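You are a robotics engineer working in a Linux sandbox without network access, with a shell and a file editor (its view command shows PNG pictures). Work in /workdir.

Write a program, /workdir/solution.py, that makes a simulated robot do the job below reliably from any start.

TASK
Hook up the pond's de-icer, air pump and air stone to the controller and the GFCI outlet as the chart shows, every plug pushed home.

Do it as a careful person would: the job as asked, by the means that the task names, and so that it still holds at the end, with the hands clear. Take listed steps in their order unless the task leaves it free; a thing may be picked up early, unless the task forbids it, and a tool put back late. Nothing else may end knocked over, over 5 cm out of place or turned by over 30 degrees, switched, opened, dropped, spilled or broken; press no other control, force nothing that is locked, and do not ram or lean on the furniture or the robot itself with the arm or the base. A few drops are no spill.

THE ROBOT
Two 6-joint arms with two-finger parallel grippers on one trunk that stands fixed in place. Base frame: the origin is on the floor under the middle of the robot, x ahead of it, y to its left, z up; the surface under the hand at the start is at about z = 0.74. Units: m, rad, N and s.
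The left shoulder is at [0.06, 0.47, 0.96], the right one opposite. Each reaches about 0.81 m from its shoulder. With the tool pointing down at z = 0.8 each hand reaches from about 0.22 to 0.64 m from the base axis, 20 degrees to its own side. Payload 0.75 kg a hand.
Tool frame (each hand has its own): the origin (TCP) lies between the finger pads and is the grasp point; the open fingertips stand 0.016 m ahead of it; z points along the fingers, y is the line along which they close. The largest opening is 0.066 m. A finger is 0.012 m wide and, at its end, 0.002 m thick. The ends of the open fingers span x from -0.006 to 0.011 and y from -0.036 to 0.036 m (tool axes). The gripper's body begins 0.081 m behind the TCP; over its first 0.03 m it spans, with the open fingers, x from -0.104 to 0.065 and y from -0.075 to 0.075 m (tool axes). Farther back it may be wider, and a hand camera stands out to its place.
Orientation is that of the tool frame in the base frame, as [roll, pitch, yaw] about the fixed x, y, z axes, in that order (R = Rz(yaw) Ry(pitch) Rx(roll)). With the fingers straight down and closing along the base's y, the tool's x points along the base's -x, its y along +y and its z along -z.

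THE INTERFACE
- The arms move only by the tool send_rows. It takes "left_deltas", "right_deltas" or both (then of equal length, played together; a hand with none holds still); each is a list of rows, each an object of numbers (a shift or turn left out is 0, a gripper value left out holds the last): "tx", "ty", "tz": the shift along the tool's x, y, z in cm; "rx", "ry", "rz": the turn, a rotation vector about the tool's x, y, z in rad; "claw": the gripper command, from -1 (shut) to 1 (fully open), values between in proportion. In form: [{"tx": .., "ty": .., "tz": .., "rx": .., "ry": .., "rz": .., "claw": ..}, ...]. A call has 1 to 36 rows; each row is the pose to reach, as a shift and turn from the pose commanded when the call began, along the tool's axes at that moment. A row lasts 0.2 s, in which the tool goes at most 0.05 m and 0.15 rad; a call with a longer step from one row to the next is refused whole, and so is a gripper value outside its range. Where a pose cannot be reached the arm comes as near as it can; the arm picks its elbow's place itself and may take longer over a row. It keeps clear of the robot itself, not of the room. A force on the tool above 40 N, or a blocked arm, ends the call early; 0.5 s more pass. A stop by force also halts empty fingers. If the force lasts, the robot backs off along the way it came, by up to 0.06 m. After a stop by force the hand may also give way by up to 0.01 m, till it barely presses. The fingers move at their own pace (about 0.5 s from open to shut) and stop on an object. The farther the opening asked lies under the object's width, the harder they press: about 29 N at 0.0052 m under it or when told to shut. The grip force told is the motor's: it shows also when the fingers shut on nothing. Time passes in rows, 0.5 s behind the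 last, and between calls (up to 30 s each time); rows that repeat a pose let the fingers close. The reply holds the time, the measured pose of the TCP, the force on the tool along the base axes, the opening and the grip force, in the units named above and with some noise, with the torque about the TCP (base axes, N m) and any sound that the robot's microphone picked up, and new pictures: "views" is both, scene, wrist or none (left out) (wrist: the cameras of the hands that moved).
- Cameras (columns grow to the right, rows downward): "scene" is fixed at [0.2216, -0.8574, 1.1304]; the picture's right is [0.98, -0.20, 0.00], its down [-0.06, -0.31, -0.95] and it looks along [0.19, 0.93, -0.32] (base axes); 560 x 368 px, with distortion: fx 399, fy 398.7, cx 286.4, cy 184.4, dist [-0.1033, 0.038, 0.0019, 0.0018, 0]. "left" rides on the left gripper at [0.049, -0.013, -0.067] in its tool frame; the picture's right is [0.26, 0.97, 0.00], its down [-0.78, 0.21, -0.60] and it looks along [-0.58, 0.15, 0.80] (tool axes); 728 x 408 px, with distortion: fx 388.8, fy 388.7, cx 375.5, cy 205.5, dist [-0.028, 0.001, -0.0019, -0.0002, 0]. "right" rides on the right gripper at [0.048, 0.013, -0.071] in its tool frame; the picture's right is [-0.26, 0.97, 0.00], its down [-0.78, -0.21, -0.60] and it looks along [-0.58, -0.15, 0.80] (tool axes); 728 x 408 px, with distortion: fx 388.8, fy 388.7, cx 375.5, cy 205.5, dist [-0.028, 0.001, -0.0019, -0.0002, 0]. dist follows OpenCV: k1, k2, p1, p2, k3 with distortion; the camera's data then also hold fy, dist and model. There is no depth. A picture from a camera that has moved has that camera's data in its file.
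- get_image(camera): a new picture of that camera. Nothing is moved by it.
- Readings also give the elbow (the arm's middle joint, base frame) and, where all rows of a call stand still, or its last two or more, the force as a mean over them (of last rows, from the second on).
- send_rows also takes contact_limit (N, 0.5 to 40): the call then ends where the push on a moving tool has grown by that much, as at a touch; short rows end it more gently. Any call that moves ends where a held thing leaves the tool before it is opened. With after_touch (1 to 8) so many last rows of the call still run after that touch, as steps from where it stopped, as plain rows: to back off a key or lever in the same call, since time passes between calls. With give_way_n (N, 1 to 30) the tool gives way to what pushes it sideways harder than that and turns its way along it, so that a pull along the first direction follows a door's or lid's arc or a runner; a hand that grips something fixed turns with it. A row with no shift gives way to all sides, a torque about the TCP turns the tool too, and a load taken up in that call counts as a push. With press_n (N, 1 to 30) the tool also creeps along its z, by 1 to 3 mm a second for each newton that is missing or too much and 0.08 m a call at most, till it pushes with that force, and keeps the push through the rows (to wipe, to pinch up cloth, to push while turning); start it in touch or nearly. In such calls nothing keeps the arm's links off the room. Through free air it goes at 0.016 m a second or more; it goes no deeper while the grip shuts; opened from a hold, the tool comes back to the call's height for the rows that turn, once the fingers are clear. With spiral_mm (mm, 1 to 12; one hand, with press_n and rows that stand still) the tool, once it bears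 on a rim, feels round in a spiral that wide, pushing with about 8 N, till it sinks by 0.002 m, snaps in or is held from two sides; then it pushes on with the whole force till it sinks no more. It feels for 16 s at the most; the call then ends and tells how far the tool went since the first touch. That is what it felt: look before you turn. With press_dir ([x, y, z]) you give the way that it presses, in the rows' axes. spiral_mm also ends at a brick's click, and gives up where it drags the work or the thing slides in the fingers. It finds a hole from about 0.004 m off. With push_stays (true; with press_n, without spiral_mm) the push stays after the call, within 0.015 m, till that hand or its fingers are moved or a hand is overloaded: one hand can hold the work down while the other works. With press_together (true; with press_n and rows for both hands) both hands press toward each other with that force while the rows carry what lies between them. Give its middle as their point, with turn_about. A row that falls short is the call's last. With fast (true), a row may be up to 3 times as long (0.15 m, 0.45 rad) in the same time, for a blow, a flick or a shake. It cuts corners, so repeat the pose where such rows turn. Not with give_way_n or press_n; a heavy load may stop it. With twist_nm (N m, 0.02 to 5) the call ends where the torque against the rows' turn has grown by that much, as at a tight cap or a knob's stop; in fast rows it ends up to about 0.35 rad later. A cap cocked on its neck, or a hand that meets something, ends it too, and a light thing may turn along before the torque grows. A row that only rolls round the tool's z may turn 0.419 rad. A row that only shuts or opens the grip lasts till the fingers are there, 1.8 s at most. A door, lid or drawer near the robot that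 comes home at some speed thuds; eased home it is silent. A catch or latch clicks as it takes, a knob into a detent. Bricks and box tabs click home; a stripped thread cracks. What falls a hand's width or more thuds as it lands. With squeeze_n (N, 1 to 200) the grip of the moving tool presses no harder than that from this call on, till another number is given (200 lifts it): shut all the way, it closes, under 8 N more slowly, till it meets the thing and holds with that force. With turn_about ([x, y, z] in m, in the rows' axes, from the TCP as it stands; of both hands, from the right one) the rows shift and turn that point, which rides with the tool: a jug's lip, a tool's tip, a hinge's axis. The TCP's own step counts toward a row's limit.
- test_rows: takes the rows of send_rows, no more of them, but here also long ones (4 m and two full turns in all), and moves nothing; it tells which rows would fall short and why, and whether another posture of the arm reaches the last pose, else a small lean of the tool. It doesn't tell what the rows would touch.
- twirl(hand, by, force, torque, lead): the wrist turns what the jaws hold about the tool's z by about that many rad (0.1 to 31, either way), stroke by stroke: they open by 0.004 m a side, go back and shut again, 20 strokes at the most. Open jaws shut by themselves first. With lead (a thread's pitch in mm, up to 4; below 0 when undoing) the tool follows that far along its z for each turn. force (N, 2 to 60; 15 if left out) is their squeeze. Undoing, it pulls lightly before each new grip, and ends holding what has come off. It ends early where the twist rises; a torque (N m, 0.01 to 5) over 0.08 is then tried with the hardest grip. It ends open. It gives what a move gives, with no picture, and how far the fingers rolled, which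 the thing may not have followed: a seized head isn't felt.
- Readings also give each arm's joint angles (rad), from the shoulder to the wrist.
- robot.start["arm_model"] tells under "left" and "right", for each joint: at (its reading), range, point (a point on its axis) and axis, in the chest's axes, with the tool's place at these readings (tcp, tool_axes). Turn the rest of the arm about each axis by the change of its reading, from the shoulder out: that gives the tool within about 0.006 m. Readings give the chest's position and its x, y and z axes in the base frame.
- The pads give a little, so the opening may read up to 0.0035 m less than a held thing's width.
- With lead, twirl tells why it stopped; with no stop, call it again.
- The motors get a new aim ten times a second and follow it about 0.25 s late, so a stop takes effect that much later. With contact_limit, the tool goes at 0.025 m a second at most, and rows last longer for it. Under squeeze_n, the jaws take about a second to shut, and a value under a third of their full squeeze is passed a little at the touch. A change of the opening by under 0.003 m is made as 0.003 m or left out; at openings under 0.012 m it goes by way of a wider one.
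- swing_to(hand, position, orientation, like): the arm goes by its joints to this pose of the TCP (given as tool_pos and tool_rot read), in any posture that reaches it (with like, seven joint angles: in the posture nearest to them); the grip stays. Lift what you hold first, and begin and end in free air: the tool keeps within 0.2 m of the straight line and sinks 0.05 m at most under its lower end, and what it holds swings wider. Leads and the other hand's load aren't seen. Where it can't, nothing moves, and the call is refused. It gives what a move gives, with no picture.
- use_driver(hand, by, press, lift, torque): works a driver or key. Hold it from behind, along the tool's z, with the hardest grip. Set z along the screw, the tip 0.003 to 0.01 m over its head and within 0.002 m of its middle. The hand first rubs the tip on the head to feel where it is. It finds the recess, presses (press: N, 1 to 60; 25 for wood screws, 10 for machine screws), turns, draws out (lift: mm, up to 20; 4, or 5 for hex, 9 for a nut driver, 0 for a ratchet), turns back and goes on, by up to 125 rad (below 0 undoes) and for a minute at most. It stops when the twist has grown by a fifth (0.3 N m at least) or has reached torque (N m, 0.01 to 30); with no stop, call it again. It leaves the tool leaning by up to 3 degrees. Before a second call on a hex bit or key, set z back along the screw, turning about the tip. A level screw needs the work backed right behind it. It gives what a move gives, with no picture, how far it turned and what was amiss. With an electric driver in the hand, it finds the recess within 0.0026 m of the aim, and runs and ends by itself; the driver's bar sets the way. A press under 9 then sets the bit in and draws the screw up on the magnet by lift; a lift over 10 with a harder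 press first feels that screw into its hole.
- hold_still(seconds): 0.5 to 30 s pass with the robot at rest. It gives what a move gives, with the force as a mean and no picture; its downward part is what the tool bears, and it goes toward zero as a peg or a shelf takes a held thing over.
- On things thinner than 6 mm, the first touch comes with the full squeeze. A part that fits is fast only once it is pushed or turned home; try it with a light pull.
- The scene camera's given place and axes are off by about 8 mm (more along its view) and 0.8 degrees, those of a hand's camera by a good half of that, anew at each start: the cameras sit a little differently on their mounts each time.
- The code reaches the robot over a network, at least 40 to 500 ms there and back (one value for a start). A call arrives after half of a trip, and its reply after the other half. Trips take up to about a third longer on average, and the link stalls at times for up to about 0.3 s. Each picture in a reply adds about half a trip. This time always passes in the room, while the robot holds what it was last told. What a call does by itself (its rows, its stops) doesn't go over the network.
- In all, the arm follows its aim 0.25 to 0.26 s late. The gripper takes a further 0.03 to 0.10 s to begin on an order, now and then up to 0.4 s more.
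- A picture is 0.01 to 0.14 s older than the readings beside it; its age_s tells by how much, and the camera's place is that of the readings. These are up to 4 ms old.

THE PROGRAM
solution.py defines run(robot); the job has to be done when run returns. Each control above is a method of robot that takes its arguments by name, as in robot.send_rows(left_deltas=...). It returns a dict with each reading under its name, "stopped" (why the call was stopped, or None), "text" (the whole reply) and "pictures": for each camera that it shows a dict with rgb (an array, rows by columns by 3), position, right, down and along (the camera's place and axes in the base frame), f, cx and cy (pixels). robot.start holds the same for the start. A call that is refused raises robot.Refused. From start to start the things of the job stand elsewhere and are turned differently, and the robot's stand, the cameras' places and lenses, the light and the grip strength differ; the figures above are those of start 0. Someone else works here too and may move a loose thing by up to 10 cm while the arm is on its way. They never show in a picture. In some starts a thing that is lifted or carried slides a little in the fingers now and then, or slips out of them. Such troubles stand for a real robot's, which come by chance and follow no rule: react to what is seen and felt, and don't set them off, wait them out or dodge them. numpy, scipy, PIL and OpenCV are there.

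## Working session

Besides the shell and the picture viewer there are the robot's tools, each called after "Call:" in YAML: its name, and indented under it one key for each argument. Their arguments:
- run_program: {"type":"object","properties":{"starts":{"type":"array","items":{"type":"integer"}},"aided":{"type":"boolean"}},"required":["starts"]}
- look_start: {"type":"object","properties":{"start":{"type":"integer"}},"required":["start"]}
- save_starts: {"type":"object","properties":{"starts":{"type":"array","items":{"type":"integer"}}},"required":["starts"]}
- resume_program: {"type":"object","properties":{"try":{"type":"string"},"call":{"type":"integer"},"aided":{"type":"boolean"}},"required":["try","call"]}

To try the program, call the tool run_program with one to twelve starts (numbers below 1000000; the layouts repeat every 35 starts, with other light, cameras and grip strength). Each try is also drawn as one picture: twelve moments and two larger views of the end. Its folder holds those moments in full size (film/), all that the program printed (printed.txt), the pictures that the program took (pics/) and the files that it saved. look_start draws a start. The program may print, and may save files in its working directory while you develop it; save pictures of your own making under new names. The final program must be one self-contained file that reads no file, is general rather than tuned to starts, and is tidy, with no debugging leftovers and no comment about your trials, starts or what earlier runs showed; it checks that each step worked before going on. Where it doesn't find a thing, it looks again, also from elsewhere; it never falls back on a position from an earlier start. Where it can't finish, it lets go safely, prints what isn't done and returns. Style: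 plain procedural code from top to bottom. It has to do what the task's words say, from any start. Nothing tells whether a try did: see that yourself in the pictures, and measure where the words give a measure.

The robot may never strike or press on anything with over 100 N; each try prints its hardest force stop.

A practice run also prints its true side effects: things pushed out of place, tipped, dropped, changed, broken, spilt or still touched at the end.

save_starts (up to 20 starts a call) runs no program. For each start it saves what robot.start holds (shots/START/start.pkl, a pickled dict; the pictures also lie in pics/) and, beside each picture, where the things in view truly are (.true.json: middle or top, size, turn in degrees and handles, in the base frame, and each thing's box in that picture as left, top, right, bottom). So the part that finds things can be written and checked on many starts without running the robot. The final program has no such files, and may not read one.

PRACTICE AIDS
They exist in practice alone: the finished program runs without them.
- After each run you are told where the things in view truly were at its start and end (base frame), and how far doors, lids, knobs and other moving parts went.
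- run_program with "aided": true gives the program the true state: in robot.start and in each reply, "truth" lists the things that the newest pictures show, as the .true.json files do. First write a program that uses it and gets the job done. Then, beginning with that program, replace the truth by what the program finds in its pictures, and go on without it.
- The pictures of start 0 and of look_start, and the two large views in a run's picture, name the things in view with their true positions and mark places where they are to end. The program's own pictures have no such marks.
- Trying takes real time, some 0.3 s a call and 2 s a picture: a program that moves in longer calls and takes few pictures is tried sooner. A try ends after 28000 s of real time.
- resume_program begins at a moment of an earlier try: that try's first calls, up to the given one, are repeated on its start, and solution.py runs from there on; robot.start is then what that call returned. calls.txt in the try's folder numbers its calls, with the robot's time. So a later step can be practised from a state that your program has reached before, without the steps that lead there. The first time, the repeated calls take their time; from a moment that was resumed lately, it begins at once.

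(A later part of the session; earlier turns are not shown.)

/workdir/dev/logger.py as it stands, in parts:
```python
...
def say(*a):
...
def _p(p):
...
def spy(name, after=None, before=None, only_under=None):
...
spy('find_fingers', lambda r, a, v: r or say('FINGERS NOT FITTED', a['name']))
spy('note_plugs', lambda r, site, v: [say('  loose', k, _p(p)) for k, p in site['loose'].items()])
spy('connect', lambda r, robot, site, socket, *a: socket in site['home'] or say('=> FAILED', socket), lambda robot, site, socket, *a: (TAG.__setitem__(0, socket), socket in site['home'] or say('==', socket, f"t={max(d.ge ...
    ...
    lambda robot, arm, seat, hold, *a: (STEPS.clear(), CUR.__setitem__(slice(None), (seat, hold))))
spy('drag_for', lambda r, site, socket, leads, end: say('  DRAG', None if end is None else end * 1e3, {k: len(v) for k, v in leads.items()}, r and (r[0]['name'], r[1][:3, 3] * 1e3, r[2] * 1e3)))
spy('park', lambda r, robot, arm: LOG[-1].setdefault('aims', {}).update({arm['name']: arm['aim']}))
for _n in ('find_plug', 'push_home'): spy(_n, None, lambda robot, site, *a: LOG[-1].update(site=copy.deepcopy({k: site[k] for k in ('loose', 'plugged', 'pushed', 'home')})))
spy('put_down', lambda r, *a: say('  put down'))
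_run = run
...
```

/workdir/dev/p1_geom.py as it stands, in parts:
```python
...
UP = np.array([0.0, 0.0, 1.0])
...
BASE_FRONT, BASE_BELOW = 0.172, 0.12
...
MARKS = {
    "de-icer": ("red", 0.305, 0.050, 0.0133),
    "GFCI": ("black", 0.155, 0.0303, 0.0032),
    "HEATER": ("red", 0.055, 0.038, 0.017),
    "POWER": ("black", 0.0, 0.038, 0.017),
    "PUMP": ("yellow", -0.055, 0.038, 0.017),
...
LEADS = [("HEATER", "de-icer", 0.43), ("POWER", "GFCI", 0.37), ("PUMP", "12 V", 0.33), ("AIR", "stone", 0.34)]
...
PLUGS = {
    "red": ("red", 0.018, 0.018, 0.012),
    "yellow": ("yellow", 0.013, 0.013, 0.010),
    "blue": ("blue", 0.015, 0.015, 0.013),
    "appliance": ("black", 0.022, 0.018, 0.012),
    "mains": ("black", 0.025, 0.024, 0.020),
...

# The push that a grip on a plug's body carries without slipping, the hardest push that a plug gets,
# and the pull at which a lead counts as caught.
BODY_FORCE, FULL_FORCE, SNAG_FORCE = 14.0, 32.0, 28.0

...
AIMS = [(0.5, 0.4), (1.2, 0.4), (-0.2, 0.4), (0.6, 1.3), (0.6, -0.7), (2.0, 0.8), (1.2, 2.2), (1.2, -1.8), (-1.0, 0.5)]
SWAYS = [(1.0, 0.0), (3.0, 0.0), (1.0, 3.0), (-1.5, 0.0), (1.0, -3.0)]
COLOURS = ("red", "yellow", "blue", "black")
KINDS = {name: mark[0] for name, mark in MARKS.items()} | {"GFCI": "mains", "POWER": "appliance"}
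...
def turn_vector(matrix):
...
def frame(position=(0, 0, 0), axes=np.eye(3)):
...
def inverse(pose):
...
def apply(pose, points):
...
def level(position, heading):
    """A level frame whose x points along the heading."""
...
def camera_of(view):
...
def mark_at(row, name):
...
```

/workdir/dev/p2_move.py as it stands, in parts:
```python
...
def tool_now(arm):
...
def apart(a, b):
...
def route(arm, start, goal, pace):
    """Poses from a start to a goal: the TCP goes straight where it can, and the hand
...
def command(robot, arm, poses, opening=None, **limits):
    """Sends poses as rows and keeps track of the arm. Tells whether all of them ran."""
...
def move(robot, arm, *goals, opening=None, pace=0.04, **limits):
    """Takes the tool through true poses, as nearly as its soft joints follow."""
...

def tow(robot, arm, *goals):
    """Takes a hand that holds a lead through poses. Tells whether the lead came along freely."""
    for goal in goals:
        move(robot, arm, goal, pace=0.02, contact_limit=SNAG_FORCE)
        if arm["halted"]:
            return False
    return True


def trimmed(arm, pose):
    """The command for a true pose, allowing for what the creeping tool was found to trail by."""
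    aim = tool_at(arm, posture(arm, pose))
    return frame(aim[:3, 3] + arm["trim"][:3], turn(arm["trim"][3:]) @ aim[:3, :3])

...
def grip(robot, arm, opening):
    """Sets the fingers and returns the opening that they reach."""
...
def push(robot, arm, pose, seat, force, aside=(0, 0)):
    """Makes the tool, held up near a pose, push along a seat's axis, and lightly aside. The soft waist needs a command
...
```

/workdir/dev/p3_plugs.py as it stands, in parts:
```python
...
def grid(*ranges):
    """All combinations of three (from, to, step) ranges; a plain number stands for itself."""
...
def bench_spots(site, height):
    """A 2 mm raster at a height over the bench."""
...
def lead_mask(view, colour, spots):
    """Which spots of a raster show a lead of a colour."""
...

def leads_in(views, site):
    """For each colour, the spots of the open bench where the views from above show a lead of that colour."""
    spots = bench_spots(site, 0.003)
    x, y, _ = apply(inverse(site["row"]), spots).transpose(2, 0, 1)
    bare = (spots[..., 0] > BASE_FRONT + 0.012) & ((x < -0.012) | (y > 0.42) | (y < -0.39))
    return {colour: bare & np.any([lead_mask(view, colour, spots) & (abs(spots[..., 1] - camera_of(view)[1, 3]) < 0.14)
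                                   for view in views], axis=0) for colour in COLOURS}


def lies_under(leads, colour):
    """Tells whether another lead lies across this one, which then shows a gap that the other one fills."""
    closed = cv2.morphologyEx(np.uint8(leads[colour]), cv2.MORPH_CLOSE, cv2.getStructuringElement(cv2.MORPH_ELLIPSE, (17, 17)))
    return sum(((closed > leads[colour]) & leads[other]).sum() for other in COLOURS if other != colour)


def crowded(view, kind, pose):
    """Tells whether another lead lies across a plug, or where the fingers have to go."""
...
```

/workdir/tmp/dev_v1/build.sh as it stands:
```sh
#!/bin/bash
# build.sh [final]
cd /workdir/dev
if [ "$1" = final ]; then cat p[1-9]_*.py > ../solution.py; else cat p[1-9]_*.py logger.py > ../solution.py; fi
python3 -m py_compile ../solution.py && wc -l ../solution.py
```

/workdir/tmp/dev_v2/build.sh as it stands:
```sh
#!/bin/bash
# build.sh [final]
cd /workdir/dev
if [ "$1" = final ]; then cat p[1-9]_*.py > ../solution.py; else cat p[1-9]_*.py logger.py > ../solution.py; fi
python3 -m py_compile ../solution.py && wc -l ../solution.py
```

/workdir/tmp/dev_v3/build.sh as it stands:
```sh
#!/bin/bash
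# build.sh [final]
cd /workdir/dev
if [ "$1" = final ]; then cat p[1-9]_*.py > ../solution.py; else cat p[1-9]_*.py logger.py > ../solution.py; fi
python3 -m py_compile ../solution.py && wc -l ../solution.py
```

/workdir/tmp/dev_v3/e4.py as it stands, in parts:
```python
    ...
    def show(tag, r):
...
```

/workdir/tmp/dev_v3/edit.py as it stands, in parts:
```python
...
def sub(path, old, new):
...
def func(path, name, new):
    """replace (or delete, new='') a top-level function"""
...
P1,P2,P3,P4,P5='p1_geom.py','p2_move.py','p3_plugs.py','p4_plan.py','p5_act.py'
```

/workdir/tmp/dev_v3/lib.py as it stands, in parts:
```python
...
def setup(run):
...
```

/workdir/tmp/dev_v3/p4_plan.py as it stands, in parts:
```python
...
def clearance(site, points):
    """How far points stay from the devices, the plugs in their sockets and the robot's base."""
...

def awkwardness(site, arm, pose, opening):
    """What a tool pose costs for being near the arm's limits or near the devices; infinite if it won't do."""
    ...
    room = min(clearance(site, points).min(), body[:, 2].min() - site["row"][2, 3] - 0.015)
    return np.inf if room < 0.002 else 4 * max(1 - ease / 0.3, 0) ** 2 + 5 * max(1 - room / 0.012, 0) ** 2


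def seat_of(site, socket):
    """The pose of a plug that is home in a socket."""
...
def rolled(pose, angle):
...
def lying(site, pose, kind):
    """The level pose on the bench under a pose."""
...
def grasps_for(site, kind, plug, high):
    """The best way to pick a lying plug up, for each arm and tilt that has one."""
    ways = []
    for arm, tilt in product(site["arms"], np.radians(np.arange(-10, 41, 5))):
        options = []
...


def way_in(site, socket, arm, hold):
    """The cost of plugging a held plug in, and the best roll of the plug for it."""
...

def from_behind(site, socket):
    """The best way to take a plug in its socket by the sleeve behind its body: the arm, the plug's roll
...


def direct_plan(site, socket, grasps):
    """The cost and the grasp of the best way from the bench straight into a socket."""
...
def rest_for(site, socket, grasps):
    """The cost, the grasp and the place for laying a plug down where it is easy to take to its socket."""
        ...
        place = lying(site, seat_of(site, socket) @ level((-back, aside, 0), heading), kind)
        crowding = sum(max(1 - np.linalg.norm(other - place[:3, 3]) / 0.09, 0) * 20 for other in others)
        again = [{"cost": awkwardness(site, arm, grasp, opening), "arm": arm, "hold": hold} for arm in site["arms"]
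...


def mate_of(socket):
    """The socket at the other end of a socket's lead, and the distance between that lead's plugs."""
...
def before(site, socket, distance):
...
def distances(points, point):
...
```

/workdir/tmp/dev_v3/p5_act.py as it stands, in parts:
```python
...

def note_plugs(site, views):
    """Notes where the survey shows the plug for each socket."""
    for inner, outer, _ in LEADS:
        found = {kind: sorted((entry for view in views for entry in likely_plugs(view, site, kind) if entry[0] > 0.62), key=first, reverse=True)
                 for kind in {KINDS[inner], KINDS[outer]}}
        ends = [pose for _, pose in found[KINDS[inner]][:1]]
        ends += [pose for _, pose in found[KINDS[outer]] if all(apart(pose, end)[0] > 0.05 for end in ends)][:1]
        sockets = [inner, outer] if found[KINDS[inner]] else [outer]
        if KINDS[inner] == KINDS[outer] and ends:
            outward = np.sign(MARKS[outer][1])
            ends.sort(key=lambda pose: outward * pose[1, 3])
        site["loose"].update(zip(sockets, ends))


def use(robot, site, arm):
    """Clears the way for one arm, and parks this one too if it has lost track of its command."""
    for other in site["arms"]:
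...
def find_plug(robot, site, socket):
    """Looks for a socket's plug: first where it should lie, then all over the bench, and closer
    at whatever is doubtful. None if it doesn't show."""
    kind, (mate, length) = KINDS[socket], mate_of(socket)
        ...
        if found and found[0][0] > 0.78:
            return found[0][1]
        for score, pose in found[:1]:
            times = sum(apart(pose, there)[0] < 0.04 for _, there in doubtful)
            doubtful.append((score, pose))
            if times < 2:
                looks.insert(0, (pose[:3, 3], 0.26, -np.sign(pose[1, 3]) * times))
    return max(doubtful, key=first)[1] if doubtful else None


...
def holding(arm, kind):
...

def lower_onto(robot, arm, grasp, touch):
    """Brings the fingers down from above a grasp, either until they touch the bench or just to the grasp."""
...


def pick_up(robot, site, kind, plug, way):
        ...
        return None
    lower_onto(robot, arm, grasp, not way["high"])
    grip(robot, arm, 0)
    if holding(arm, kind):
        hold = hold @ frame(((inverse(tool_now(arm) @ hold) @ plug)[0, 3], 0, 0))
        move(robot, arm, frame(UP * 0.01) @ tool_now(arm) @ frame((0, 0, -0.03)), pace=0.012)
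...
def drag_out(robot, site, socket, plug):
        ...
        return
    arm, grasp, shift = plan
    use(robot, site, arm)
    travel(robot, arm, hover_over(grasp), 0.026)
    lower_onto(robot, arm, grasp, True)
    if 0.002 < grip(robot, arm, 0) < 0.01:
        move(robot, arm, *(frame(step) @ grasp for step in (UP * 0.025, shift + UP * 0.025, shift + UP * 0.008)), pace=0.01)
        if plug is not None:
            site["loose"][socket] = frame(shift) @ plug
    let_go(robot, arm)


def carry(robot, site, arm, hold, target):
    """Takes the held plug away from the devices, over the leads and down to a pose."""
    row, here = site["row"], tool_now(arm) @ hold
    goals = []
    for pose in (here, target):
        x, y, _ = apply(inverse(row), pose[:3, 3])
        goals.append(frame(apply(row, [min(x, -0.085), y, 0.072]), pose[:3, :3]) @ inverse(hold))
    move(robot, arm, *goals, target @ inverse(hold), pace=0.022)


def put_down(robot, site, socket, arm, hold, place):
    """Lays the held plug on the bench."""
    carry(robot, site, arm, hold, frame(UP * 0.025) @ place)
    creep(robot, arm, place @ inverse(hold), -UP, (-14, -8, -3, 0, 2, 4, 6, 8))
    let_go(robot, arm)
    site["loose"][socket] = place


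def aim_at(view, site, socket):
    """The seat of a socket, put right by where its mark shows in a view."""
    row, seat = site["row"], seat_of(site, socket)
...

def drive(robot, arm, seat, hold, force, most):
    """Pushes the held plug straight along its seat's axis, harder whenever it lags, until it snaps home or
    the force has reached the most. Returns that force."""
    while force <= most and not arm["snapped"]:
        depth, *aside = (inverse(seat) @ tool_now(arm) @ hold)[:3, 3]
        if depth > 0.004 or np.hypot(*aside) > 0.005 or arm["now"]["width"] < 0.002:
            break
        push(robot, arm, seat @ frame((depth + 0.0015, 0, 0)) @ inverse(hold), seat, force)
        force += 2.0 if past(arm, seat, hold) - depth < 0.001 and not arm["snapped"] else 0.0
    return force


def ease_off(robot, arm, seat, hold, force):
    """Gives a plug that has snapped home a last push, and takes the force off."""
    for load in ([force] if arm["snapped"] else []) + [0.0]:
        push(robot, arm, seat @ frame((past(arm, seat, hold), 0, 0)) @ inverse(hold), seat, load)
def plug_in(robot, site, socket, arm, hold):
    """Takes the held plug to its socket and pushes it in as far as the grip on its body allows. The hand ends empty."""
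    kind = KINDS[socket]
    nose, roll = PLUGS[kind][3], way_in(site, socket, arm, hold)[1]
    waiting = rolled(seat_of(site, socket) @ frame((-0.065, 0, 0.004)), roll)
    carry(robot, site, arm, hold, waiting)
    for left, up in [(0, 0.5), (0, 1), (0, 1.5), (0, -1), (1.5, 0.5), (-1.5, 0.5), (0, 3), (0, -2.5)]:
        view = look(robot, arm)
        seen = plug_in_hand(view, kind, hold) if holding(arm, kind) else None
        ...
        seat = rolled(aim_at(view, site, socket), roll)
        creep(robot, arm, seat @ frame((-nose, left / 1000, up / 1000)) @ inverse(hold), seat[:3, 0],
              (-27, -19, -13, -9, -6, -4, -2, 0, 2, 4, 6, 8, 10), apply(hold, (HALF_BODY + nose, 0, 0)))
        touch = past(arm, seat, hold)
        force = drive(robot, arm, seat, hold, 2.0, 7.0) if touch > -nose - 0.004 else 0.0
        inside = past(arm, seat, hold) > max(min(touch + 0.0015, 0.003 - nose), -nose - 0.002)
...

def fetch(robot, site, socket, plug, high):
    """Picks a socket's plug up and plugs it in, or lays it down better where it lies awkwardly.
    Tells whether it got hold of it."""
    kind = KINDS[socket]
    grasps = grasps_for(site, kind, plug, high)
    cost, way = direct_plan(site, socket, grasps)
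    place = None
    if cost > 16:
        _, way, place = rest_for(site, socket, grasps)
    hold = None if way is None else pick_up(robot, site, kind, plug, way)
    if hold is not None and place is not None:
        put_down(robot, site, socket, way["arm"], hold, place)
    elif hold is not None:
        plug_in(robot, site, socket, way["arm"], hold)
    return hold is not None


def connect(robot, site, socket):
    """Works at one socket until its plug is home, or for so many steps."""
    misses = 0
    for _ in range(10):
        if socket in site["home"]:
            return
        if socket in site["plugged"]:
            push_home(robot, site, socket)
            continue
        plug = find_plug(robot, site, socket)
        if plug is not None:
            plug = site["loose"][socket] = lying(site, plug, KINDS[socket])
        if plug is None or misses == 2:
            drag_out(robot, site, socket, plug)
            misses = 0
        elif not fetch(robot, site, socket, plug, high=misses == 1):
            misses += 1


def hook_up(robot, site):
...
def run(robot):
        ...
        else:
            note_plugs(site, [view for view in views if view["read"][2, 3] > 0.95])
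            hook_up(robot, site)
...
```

View /workdir/tmp/v.png

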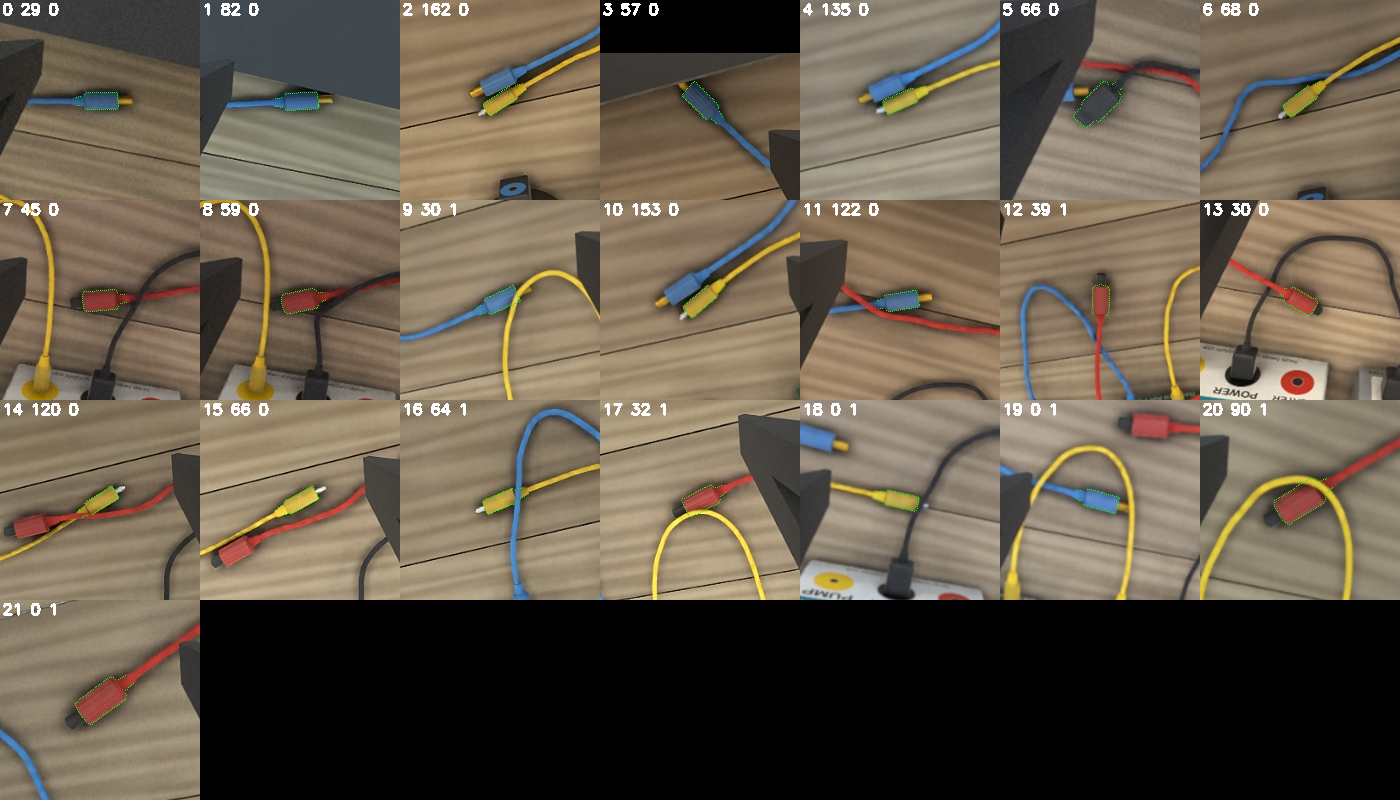

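```bash
cd /workdir/dev; cat > ed1.py <<'EOF'
from edit import *
func(P2,'tow','''
def tow(robot, arm, *goals):
    """Takes a hand that holds a lead through poses. Tells whether the lead came along: one stop
    may be the joints' friction, but a second one means that it is caught."""
    for goal in goals:
        for _ in range(2):
            move(robot, arm, goal, pace=0.02, contact_limit=SNAG_FORCE)
            if not arm["halted"]:
                break
        else:
            return False
    return True
''')
func(P2,'creep','''
def creep(robot, arm, goal, way, stations, point=(0, 0, 0), touch=20.0):
    """Steers a point of the tool along a line through a goal, by stations (mm past the goal). It only ever goes
    forward, so that the joints' friction stays the same, and ends where something holds it up."""
    arm["trim"], arm["snapped"], forces = np.zeros(6), False, []
    for number, station in enumerate(np.divide(stations, 1000)):
        target = frame(way * station) @ goal
        if not command(robot, arm, route(arm, arm["aim"], trimmed(arm, target), 0.012)):
            return
        error = apply(target, point) - apply(tool_now(arm), point)
        lag = error @ way
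        forces.append(-arm["now"]["force"] @ way)
        if station - lag > (stations[-1] - 1) / 1000 or (station > 0 and lag > 0.008):
            return
        if arm["snapped"] or (forces[-1] > max(forces[0], 2) + touch and lag > 0.001):
            return
        if station > -0.003 and station - lag > -0.003 and stations[-1] > 0:
            if lag > 0.0028:
                return
            error -= lag * way
        elif number < 2:
            arm["trim"][3:] += 0.8 * turn_vector(target[:3, :3] @ tool_now(arm)[:3, :3].T)
        arm["trim"][:3] = np.clip(arm["trim"][:3] + (0.6 if number else 0.9) * error, -0.02, 0.02)
''')
func(P3,'lies_under','')
func(P3,'leads_in','''
def leads_in(views, site):
    """For each colour, the points of the open bench where the views from above show a lead of that colour."""
    spots = bench_spots(site, 0.003)
    x, y, _ = apply(inverse(site["row"]), spots).transpose(2, 0, 1)
    bare = (spots[..., 0] > BASE_FRONT + 0.012) & ((x < -0.012) | (y > 0.42) | (y < -0.39))
    below = [bare & (abs(spots[..., 1] - camera_of(view)[1, 3]) < 0.14) for view in views]
    return {colour: spots[np.any([part & lead_mask(view, colour, spots) for view, part in zip(views, below)], axis=0)]
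            for colour in COLOURS}
''')
sub(P3,'for other in COLOURS if other != colour)\n','for other in COLOURS if other != colour) > 40\n')
sub(P4,'''    return np.inf if room < 0.002 else 4 * max(1 - ease / 0.3, 0) ** 2 + 5 * max(1 - room / 0.012, 0) ** 2
''','''    if room < 0.002:
        return np.inf
    return 4 * short_of(ease, 0.3) ** 2 + 10 * short_of(ease, 0.12) ** 2 + 5 * short_of(room, 0.012) ** 2
''')
sub(P4,'''def awkwardness(''','''def short_of(value, wanted):
    return max(1 - value / wanted, 0)


def awkwardness(''')
sub(P4,'np.arange(-10, 41, 5)','np.arange(-10, 46, 5)')
sub(P4,'sum(max(1 - np.linalg.norm(other - place[:3, 3]) / 0.09, 0) * 20 for other in others)','sum(20 * short_of(np.linalg.norm(other - place[:3, 3]), 0.09) for other in others)')
func(P4,'drag_for','''
def trailing(end, hand, shifts):
    """For each shift of a hand that drags a cord: the pose in which the plug at its end comes to lie."""
    leash, places = np.hypot(*(end - hand)[:2]) + 1e-6, np.tile(end, (len(shifts), 1))
    for share in np.linspace(0.1, 1, 10):
        span = (places - hand - share * shifts) * [1, 1, 0]
        places -= span * np.maximum(1 - leash / (np.linalg.norm(span, axis=1, keepdims=True) + 1e-9), 0)
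    return [level(place, np.arctan2(way[1], way[0])) for place, way in zip(places, span)]


def drag_for(site, socket, leads, end):
    """How to drag the loose end of a socket's lead into the open: the arm, its pose on the cord,
    the shift and the plug's pose after it; None if there is no way."""
    colour, (mate, length) = MARKS[socket][0], mate_of(socket)
    cord, others = leads[colour], np.vstack([points for name, points in leads.items() if name != colour])
    fixed = mate in site["plugged"]
    anchor = before(site, mate, 0.06) if fixed or mate not in site["loose"] else site["loose"][mate][:3, 3]
    cord = cord[(distances(cord, anchor) > 0.05) & (distances(cord, anchor) < length + 0.03)]
    if len(cord) < 20:
        return None
    if end is None:
        end = cord[distances(cord, anchor).argmax()]
        end = end + 0.05 * (end - anchor) / np.linalg.norm(end - anchor)
    shifts, options = grid((-0.16, 0.12, 0.02), (-0.16, 0.16, 0.02), 0), [(np.inf, None)]
    for number, (arm, pose) in enumerate(cord_grasps(site, cord, others, end)):
        hand = pose[:3, 3]
        taut = max(length - 0.09 - np.linalg.norm(hand - end), np.linalg.norm(hand - anchor)) if fixed else np.inf
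        for shift, place in zip(shifts, trailing(end, hand, shifts)):
            if np.linalg.norm(place[:3, 3] - end) < 0.04 or np.linalg.norm(hand + shift - anchor) > taut:
                continue
            passing = min(distances(others, hand + share * shift).min(initial=1) for share in np.linspace(0.2, 1, 5))
            cost = 12 * short_of(distances(others, place[:3, 3]).min(initial=1), 0.05) + 8 * short_of(passing, 0.025)
            cost += 15 * short_of(clearance(site, place[None, :3, 3])[0], 0.11) + 4 * max(-0.3 - place[0, 0], 0)
            cost += 10 * np.linalg.norm(place[:3, 3] - before(site, socket, 0.16)) + 5 * np.linalg.norm(shift)
            cost += 20 * np.linalg.norm(hand - end)
            if cost < min(options, key=first)[0]:
                options.append((cost + awkwardness(site, arm, frame(shift) @ pose, 0.03), (arm, pose, shift, place)))
        if number == 12:
            break
    return min(options, key=first)[1]
''')
func(P5,'note_plugs','''
def note_plugs(site, views):
    """Notes where the survey shows the plug for each socket. Of two that are alike, the outer socket gets the outer one."""
    for inner, outer, _ in LEADS:
        kinds, outward = (KINDS[inner], KINDS[outer]), np.sign(MARKS[outer][1])
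        found = {kind: sorted((entry for view in views for entry in likely_plugs(view, site, kind) if entry[0] > 0.62),
                              key=first, reverse=True) for kind in set(kinds)}
        ends = [pose for _, pose in found[kinds[0]][:1]]
        sockets = [inner, outer] if ends else [outer]
        ends += [pose for _, pose in found[kinds[1]] if all(apart(pose, end)[0] > 0.05 for end in ends)][:1]
        if kinds[0] == kinds[1]:
            ends.sort(key=lambda pose: outward * pose[1, 3])
            if len(ends) == 1 and outward * ends[0][1, 0] > 0:
                sockets = [outer]
        site["loose"].update(zip(sockets, ends))
''')
sub(P5,'''    at whatever is doubtful. None if it doesn't show."""''','''    at whatever is doubtful. Returns its pose and the view that shows it, or twice None."""''')
sub(P5,'''            return found[0][1]
''','''            return found[0][1], view
''')
sub(P5,'''for _, there in doubtful)
            doubtful.append((score, pose))''','''for _, there, _ in doubtful)
            doubtful.append((score, pose, view))''')
sub(P5,'return max(doubtful, key=first)[1] if doubtful else None','return max(doubtful, key=first)[1:] if doubtful else (None, None)')
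func(P5,'lower_onto','''
def lower_onto(robot, arm, grasp, to_bench):
    """Brings the fingers down from above a grasp, either until they touch the bench or just to the grasp.
    Tells whether they got there without landing on something else."""
    stations = (-30, -23, -16, -10, -5) + ((-1, 2, 4, 6, 8, 10, 12) if to_bench else (-2, 0, 0, 0))
    creep(robot, arm, frame(UP * 0.002 * to_bench) @ grasp, grasp[:3, 2], stations, (0, 0, 0.016), 6.0)
    return (inverse(grasp) @ tool_now(arm))[2, 3] > -0.008
''')
sub(P5,'''    lower_onto(robot, arm, grasp, not way["high"])
    grip(robot, arm, 0)
    if holding(arm, kind):
''','''    if lower_onto(robot, arm, grasp, not way["high"]):
        grip(robot, arm, 0)
    if holding(arm, kind):
''')
sub(P5,'''    arm, grasp, shift = plan
''','''    arm, grasp, shift, place = plan
''')
sub(P5,'''    lower_onto(robot, arm, grasp, True)
    if 0.002 < grip(robot, arm, 0) < 0.01:
        move(robot, arm, *(frame(step) @ grasp for step in (UP * 0.025, shift + UP * 0.025, shift + UP * 0.008)), pace=0.01)
        if plug is not None:
            site["loose"][socket] = frame(shift) @ plug
''','''    if lower_onto(robot, arm, grasp, True) and 0.002 < grip(robot, arm, 0) < 0.01:
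        tow(robot, arm, *(frame(step) @ grasp for step in (UP * 0.03, shift + UP * 0.03, shift + UP * 0.01)))
        site["loose"][socket] = place
''')
func(P5,'carry','''
def carry(robot, site, arm, hold, target):
    """Takes the held plug away from the devices, over the leads and down to a pose. Tells whether it got there."""
    row, here = site["row"], tool_now(arm) @ hold
    goals = []
    for pose in (here, target):
        x, y, _ = apply(inverse(row), pose[:3, 3])
        goals.append(frame(apply(row, [min(x, -0.085), y, 0.072]), pose[:3, :3]) @ inverse(hold))
    return tow(robot, arm, *goals, target @ inverse(hold))
''')
func(P5,'put_down','''
def put_down(robot, site, socket, arm, hold, place):
    """Lays the held plug on the bench: at a place or, if its lead doesn't let it get there, where it is."""
    if not carry(robot, site, arm, hold, frame(UP * 0.025) @ place):
        place = lying(site, tool_now(arm) @ hold, KINDS[socket])
        tow(robot, arm, frame(UP * 0.025) @ place @ inverse(hold))
    creep(robot, arm, place @ inverse(hold), -UP, (-14, -8, -3, 0, 2, 4, 6, 8), touch=6.0)
    let_go(robot, arm)
    site["loose"][socket] = place
''')
func(P5,'drive','''
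def drive(robot, arm, seat, hold, force, most):
    """Pushes the held plug along its seat's axis until it snaps home or the force has reached the most, and returns
    that force. Whenever it sticks it is pushed harder; past the first light push it is also kept straight and rocked."""
    sways, sway = cycle(SWAYS), np.zeros(2)
    while force <= most and not arm["snapped"]:
        depth, *aside = (inverse(seat) @ tool_now(arm) @ hold)[:3, 3]
        if depth > 0.004 or np.hypot(*aside) > 0.005 or arm["now"]["width"] < 0.002:
            break
        steer = np.clip(-2000 * np.array(aside), -5, 5) + sway if force > FEELING_FORCE else (0, 0)
        push(robot, arm, seat @ frame((depth + 0.0015, 0, 0)) @ inverse(hold), seat, force, steer)
        if past(arm, seat, hold) - depth < 0.001 and not arm["snapped"]:
            force, sway = force + 1.5, np.multiply(next(sways), (arm["side"], 1))
    return force
''')
sub(P1,'''# The push that a grip on a plug's body carries without slipping, the hardest push that a plug gets,
# and the pull at which a lead counts as caught.
BODY_FORCE, FULL_FORCE, SNAG_FORCE = 14.0, 32.0, 28.0''','''# The push that tells whether a plug has found its socket, the one that a grip on its body carries without
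# slipping, the hardest one that it gets, and the pull at which a lead counts as caught.
FEELING_FORCE, BODY_FORCE, FULL_FORCE, SNAG_FORCE = 7.0, 14.0, 32.0, 28.0''')
sub(P5,'''    """Takes the held plug to its socket and pushes it in as far as the grip on its body allows. The hand ends empty."""
    kind = KINDS[socket]
    nose, roll = PLUGS[kind][3], way_in(site, socket, arm, hold)[1]
    waiting = rolled(seat_of(site, socket) @ frame((-0.065, 0, 0.004)), roll)
    carry(robot, site, arm, hold, waiting)
    for left, up in [(0, 0.5), (0, 1), (0, 1.5), (0, -1), (1.5, 0.5), (-1.5, 0.5), (0, 3), (0, -2.5)]:
''','''    """Pushes the plug that is held before its socket in, as far as the grip on its body allows. The hand ends empty."""
    kind, waiting = KINDS[socket], waiting_for(site, socket, arm, hold)
    nose = PLUGS[kind][3]
    for aside, up in np.divide(AIMS, 1000):
''')
sub(P5,'frame((-nose, left / 1000, up / 1000))','frame((-nose, arm["side"] * aside, up))')
sub(P5,'drive(robot, arm, seat, hold, 2.0, 7.0)','drive(robot, arm, seat, hold, 2.0, FEELING_FORCE)')
sub(P4,'''def from_behind(''','''def waiting_for(site, socket, arm, hold):
    """The pose before its socket at which a held plug and the socket's mark both show."""
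    return rolled(seat_of(site, socket) @ frame((-0.065, 0, 0.004)), way_in(site, socket, arm, hold)[1])


def from_behind(''')
func(P5,'fetch','''
def fetch(robot, site, socket, plug, high):
    """Picks a socket's plug up and plugs it in, or lays it down better where it lies awkwardly.
    Tells whether it could be taken away."""
    kind = KINDS[socket]
    grasps = grasps_for(site, kind, plug, high)
    cost, way = direct_plan(site, socket, grasps)
    place = None
    if cost > 16:
        _, way, place = rest_for(site, socket, grasps)
    hold = None if way is None else pick_up(robot, site, kind, plug, way)
    if hold is None:
        return False
    arm = way["arm"]
    if place is None and carry(robot, site, arm, hold, waiting_for(site, socket, arm, hold)):
        plug_in(robot, site, socket, arm, hold)
        return True
    put_down(robot, site, socket, arm, hold, plug if place is None else place)
    return place is not None
''')
func(P5,'connect','''
def connect(robot, site, socket):
    """Works at one socket until its plug is home, or for so many steps."""
    kind, misses, drags = KINDS[socket], 0, 0
    for _ in range(12):
        if socket in site["home"]:
            return
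        if socket in site["plugged"]:
            push_home(robot, site, socket)
            continue
        plug, view = find_plug(robot, site, socket)
        if plug is not None:
            plug = site["loose"][socket] = lying(site, plug, kind)
        if plug is None or misses == 2 or (drags + misses == 0 and crowded(view, kind, plug)):
            drag_out(robot, site, socket, plug)
            misses, drags = 0, drags + 1
        elif not fetch(robot, site, socket, plug, high=misses == 1):
            misses += 1
''')
sub(P5,'note_plugs(site, [view for view in views if view["read"][2, 3] > 0.95])','note_plugs(site, views)')
sub('logger.py',"r[1][:3, 3] * 1e3, r[2] * 1e3)))","r[1][:3, 3] * 1e3, r[2] * 1e3, _p(r[3]))))")
sub('logger.py',"spy('put_down',","spy('tow', lambda r, *a: r or say('  SNAG'))\nspy('crowded', lambda r, *a: r and say('  CROWDED'))\nspy('put_down',")
EOF
python3 ed1.py && python3 names.py | grep -v -i unused; cat > t_drag.py <<'EOF'
import sys,re; sys.path.insert(0,'/workdir/dev')
from lib import *
ims=[]
for run in sys.argv[1:]:
    L,arms,row,view=setup(run)
    for l in open(f'/workdir/runs/{run}/notes.txt'):
        m=re.match(r'\s*(\d+)\s+DRAG (None|\[.*?\])',l)
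        if not m: continue
        i=int(m.group(1)); socket=L[i]['tag']
        idx=[j for j in range(i+1) if L[j]['pictures']][-8:]
        views=[view(j) for j in idx]; views=[v for v in views if v['read'][2,3]>0.95 and abs(v['read'][0,3]-0.26)<0.02]
        j=max(j for j in range(i+1) if 'site' in L[j]); site=dict(L[j]['site'],row=row,arms=list(arms.values()))
        end=None if m.group(2)=='None' else np.array(m.group(2)[1:-1].split(),float)/1e3
        t=time.time(); leads=leads_in(views,site); r=drag_for(site,socket,leads,end)
        im=np.full((300,700,3),200,np.uint8)
        P=lambda p:(int((0.7-p[1])*500),int((0.72-p[0])*500))
        for c,col in dict(red=(0,0,255),yellow=(0,255,255),blue=(255,0,0),black=(0,0,0)).items():
            for p in leads[c]: im[P(p)[1],P(p)[0]]=col
        for s in MARKS: cv2.circle(im,P(mark_at(row,s)),3,(0,128,0),-1 if s==socket else 1)
        if end is not None: cv2.circle(im,P(end),6,(255,0,255),1)
        print(run,i,socket,end,r and (r[0]['name'],r[1][:3,3]*1e3,r[2]*1e3),round(time.time()-t,1))
        if r:
            cv2.arrowedLine(im,P(r[1][:3,3]),P(r[1][:3,3]+r[2]),(0,160,0),1); cv2.circle(im,P(r[3][:3,3]),6,(0,160,0),1)
        ims.append(im[70:,100:600])
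sheet(ims,3,'/workdir/tmp/v.png')
EOF
cd ..; OMP_NUM_THREADS=1 python3 dev/t_drag.py $(grep -l DRAG runs/014_*/notes.txt | cut -d/ -f2)
```

```text
shadows run in finger_outline
shadows grid in rough_row
shadows run in measure_mark
shadows run in outline
long lines 12 max 144
014_start6 696 GFCI None ('left', array([421.48, 210.89, 755.59]), array([  40., -160.,    0.])) 1.1
014_start8 646 de-icer None ('left', array([221.27,  33.82, 760.15]), array([100., 160.,   0.])) 1.2
014_start8 701 de-icer None ('left', array([248.21, -31.65, 759.91]), array([ 80., 140.,   0.])) 1.1
014_start8 755 de-icer None ('left', array([249.86, -30.95, 759.91]), array([ 80., 160.,   0.])) 1.1
014_start8 809 de-icer None ('left', array([249.81, -28.1 , 759.91]), array([ 80., 160.,   0.])) 1.1
014_start8 863 de-icer None ('left', array([246.95, -26.75, 759.91]), array([ 80., 160.,   0.])) 1.1
```

View /workdir/tmp/v.png

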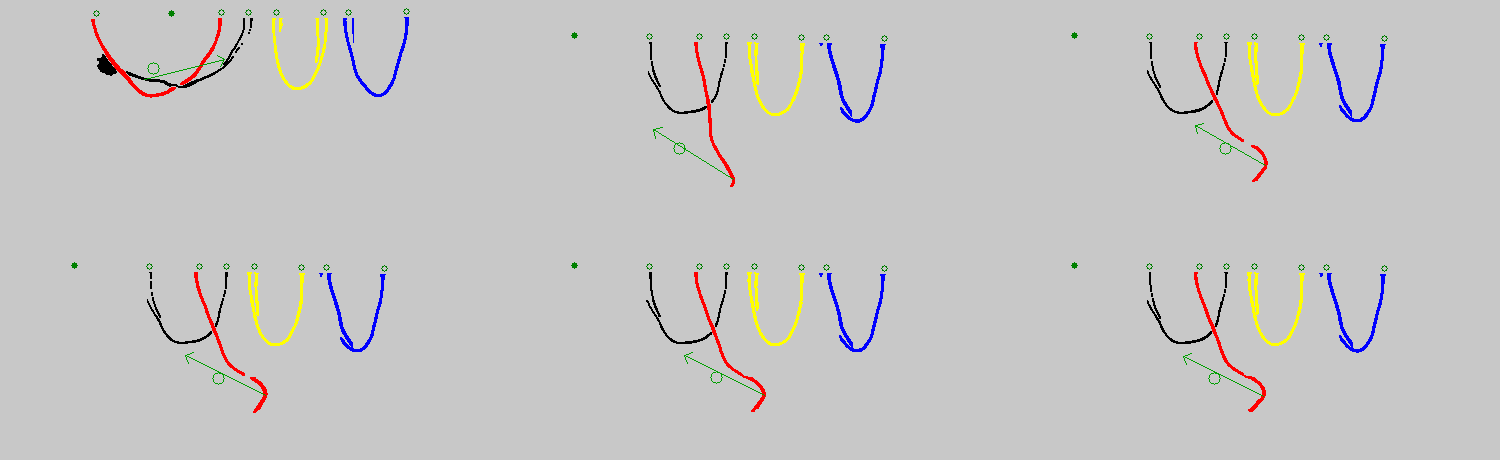

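```bash
cd /workdir/dev; python3 - <<'EOF'
from edit import *
sub(P4,'8 * short_of(passing, 0.025)','16 * short_of(passing, 0.025)')
EOF
cd ..; dev/build.sh; python3 -c "import ast;ast.parse(open('solution.py').read())"
```

```text
1581 ../solution.py
```

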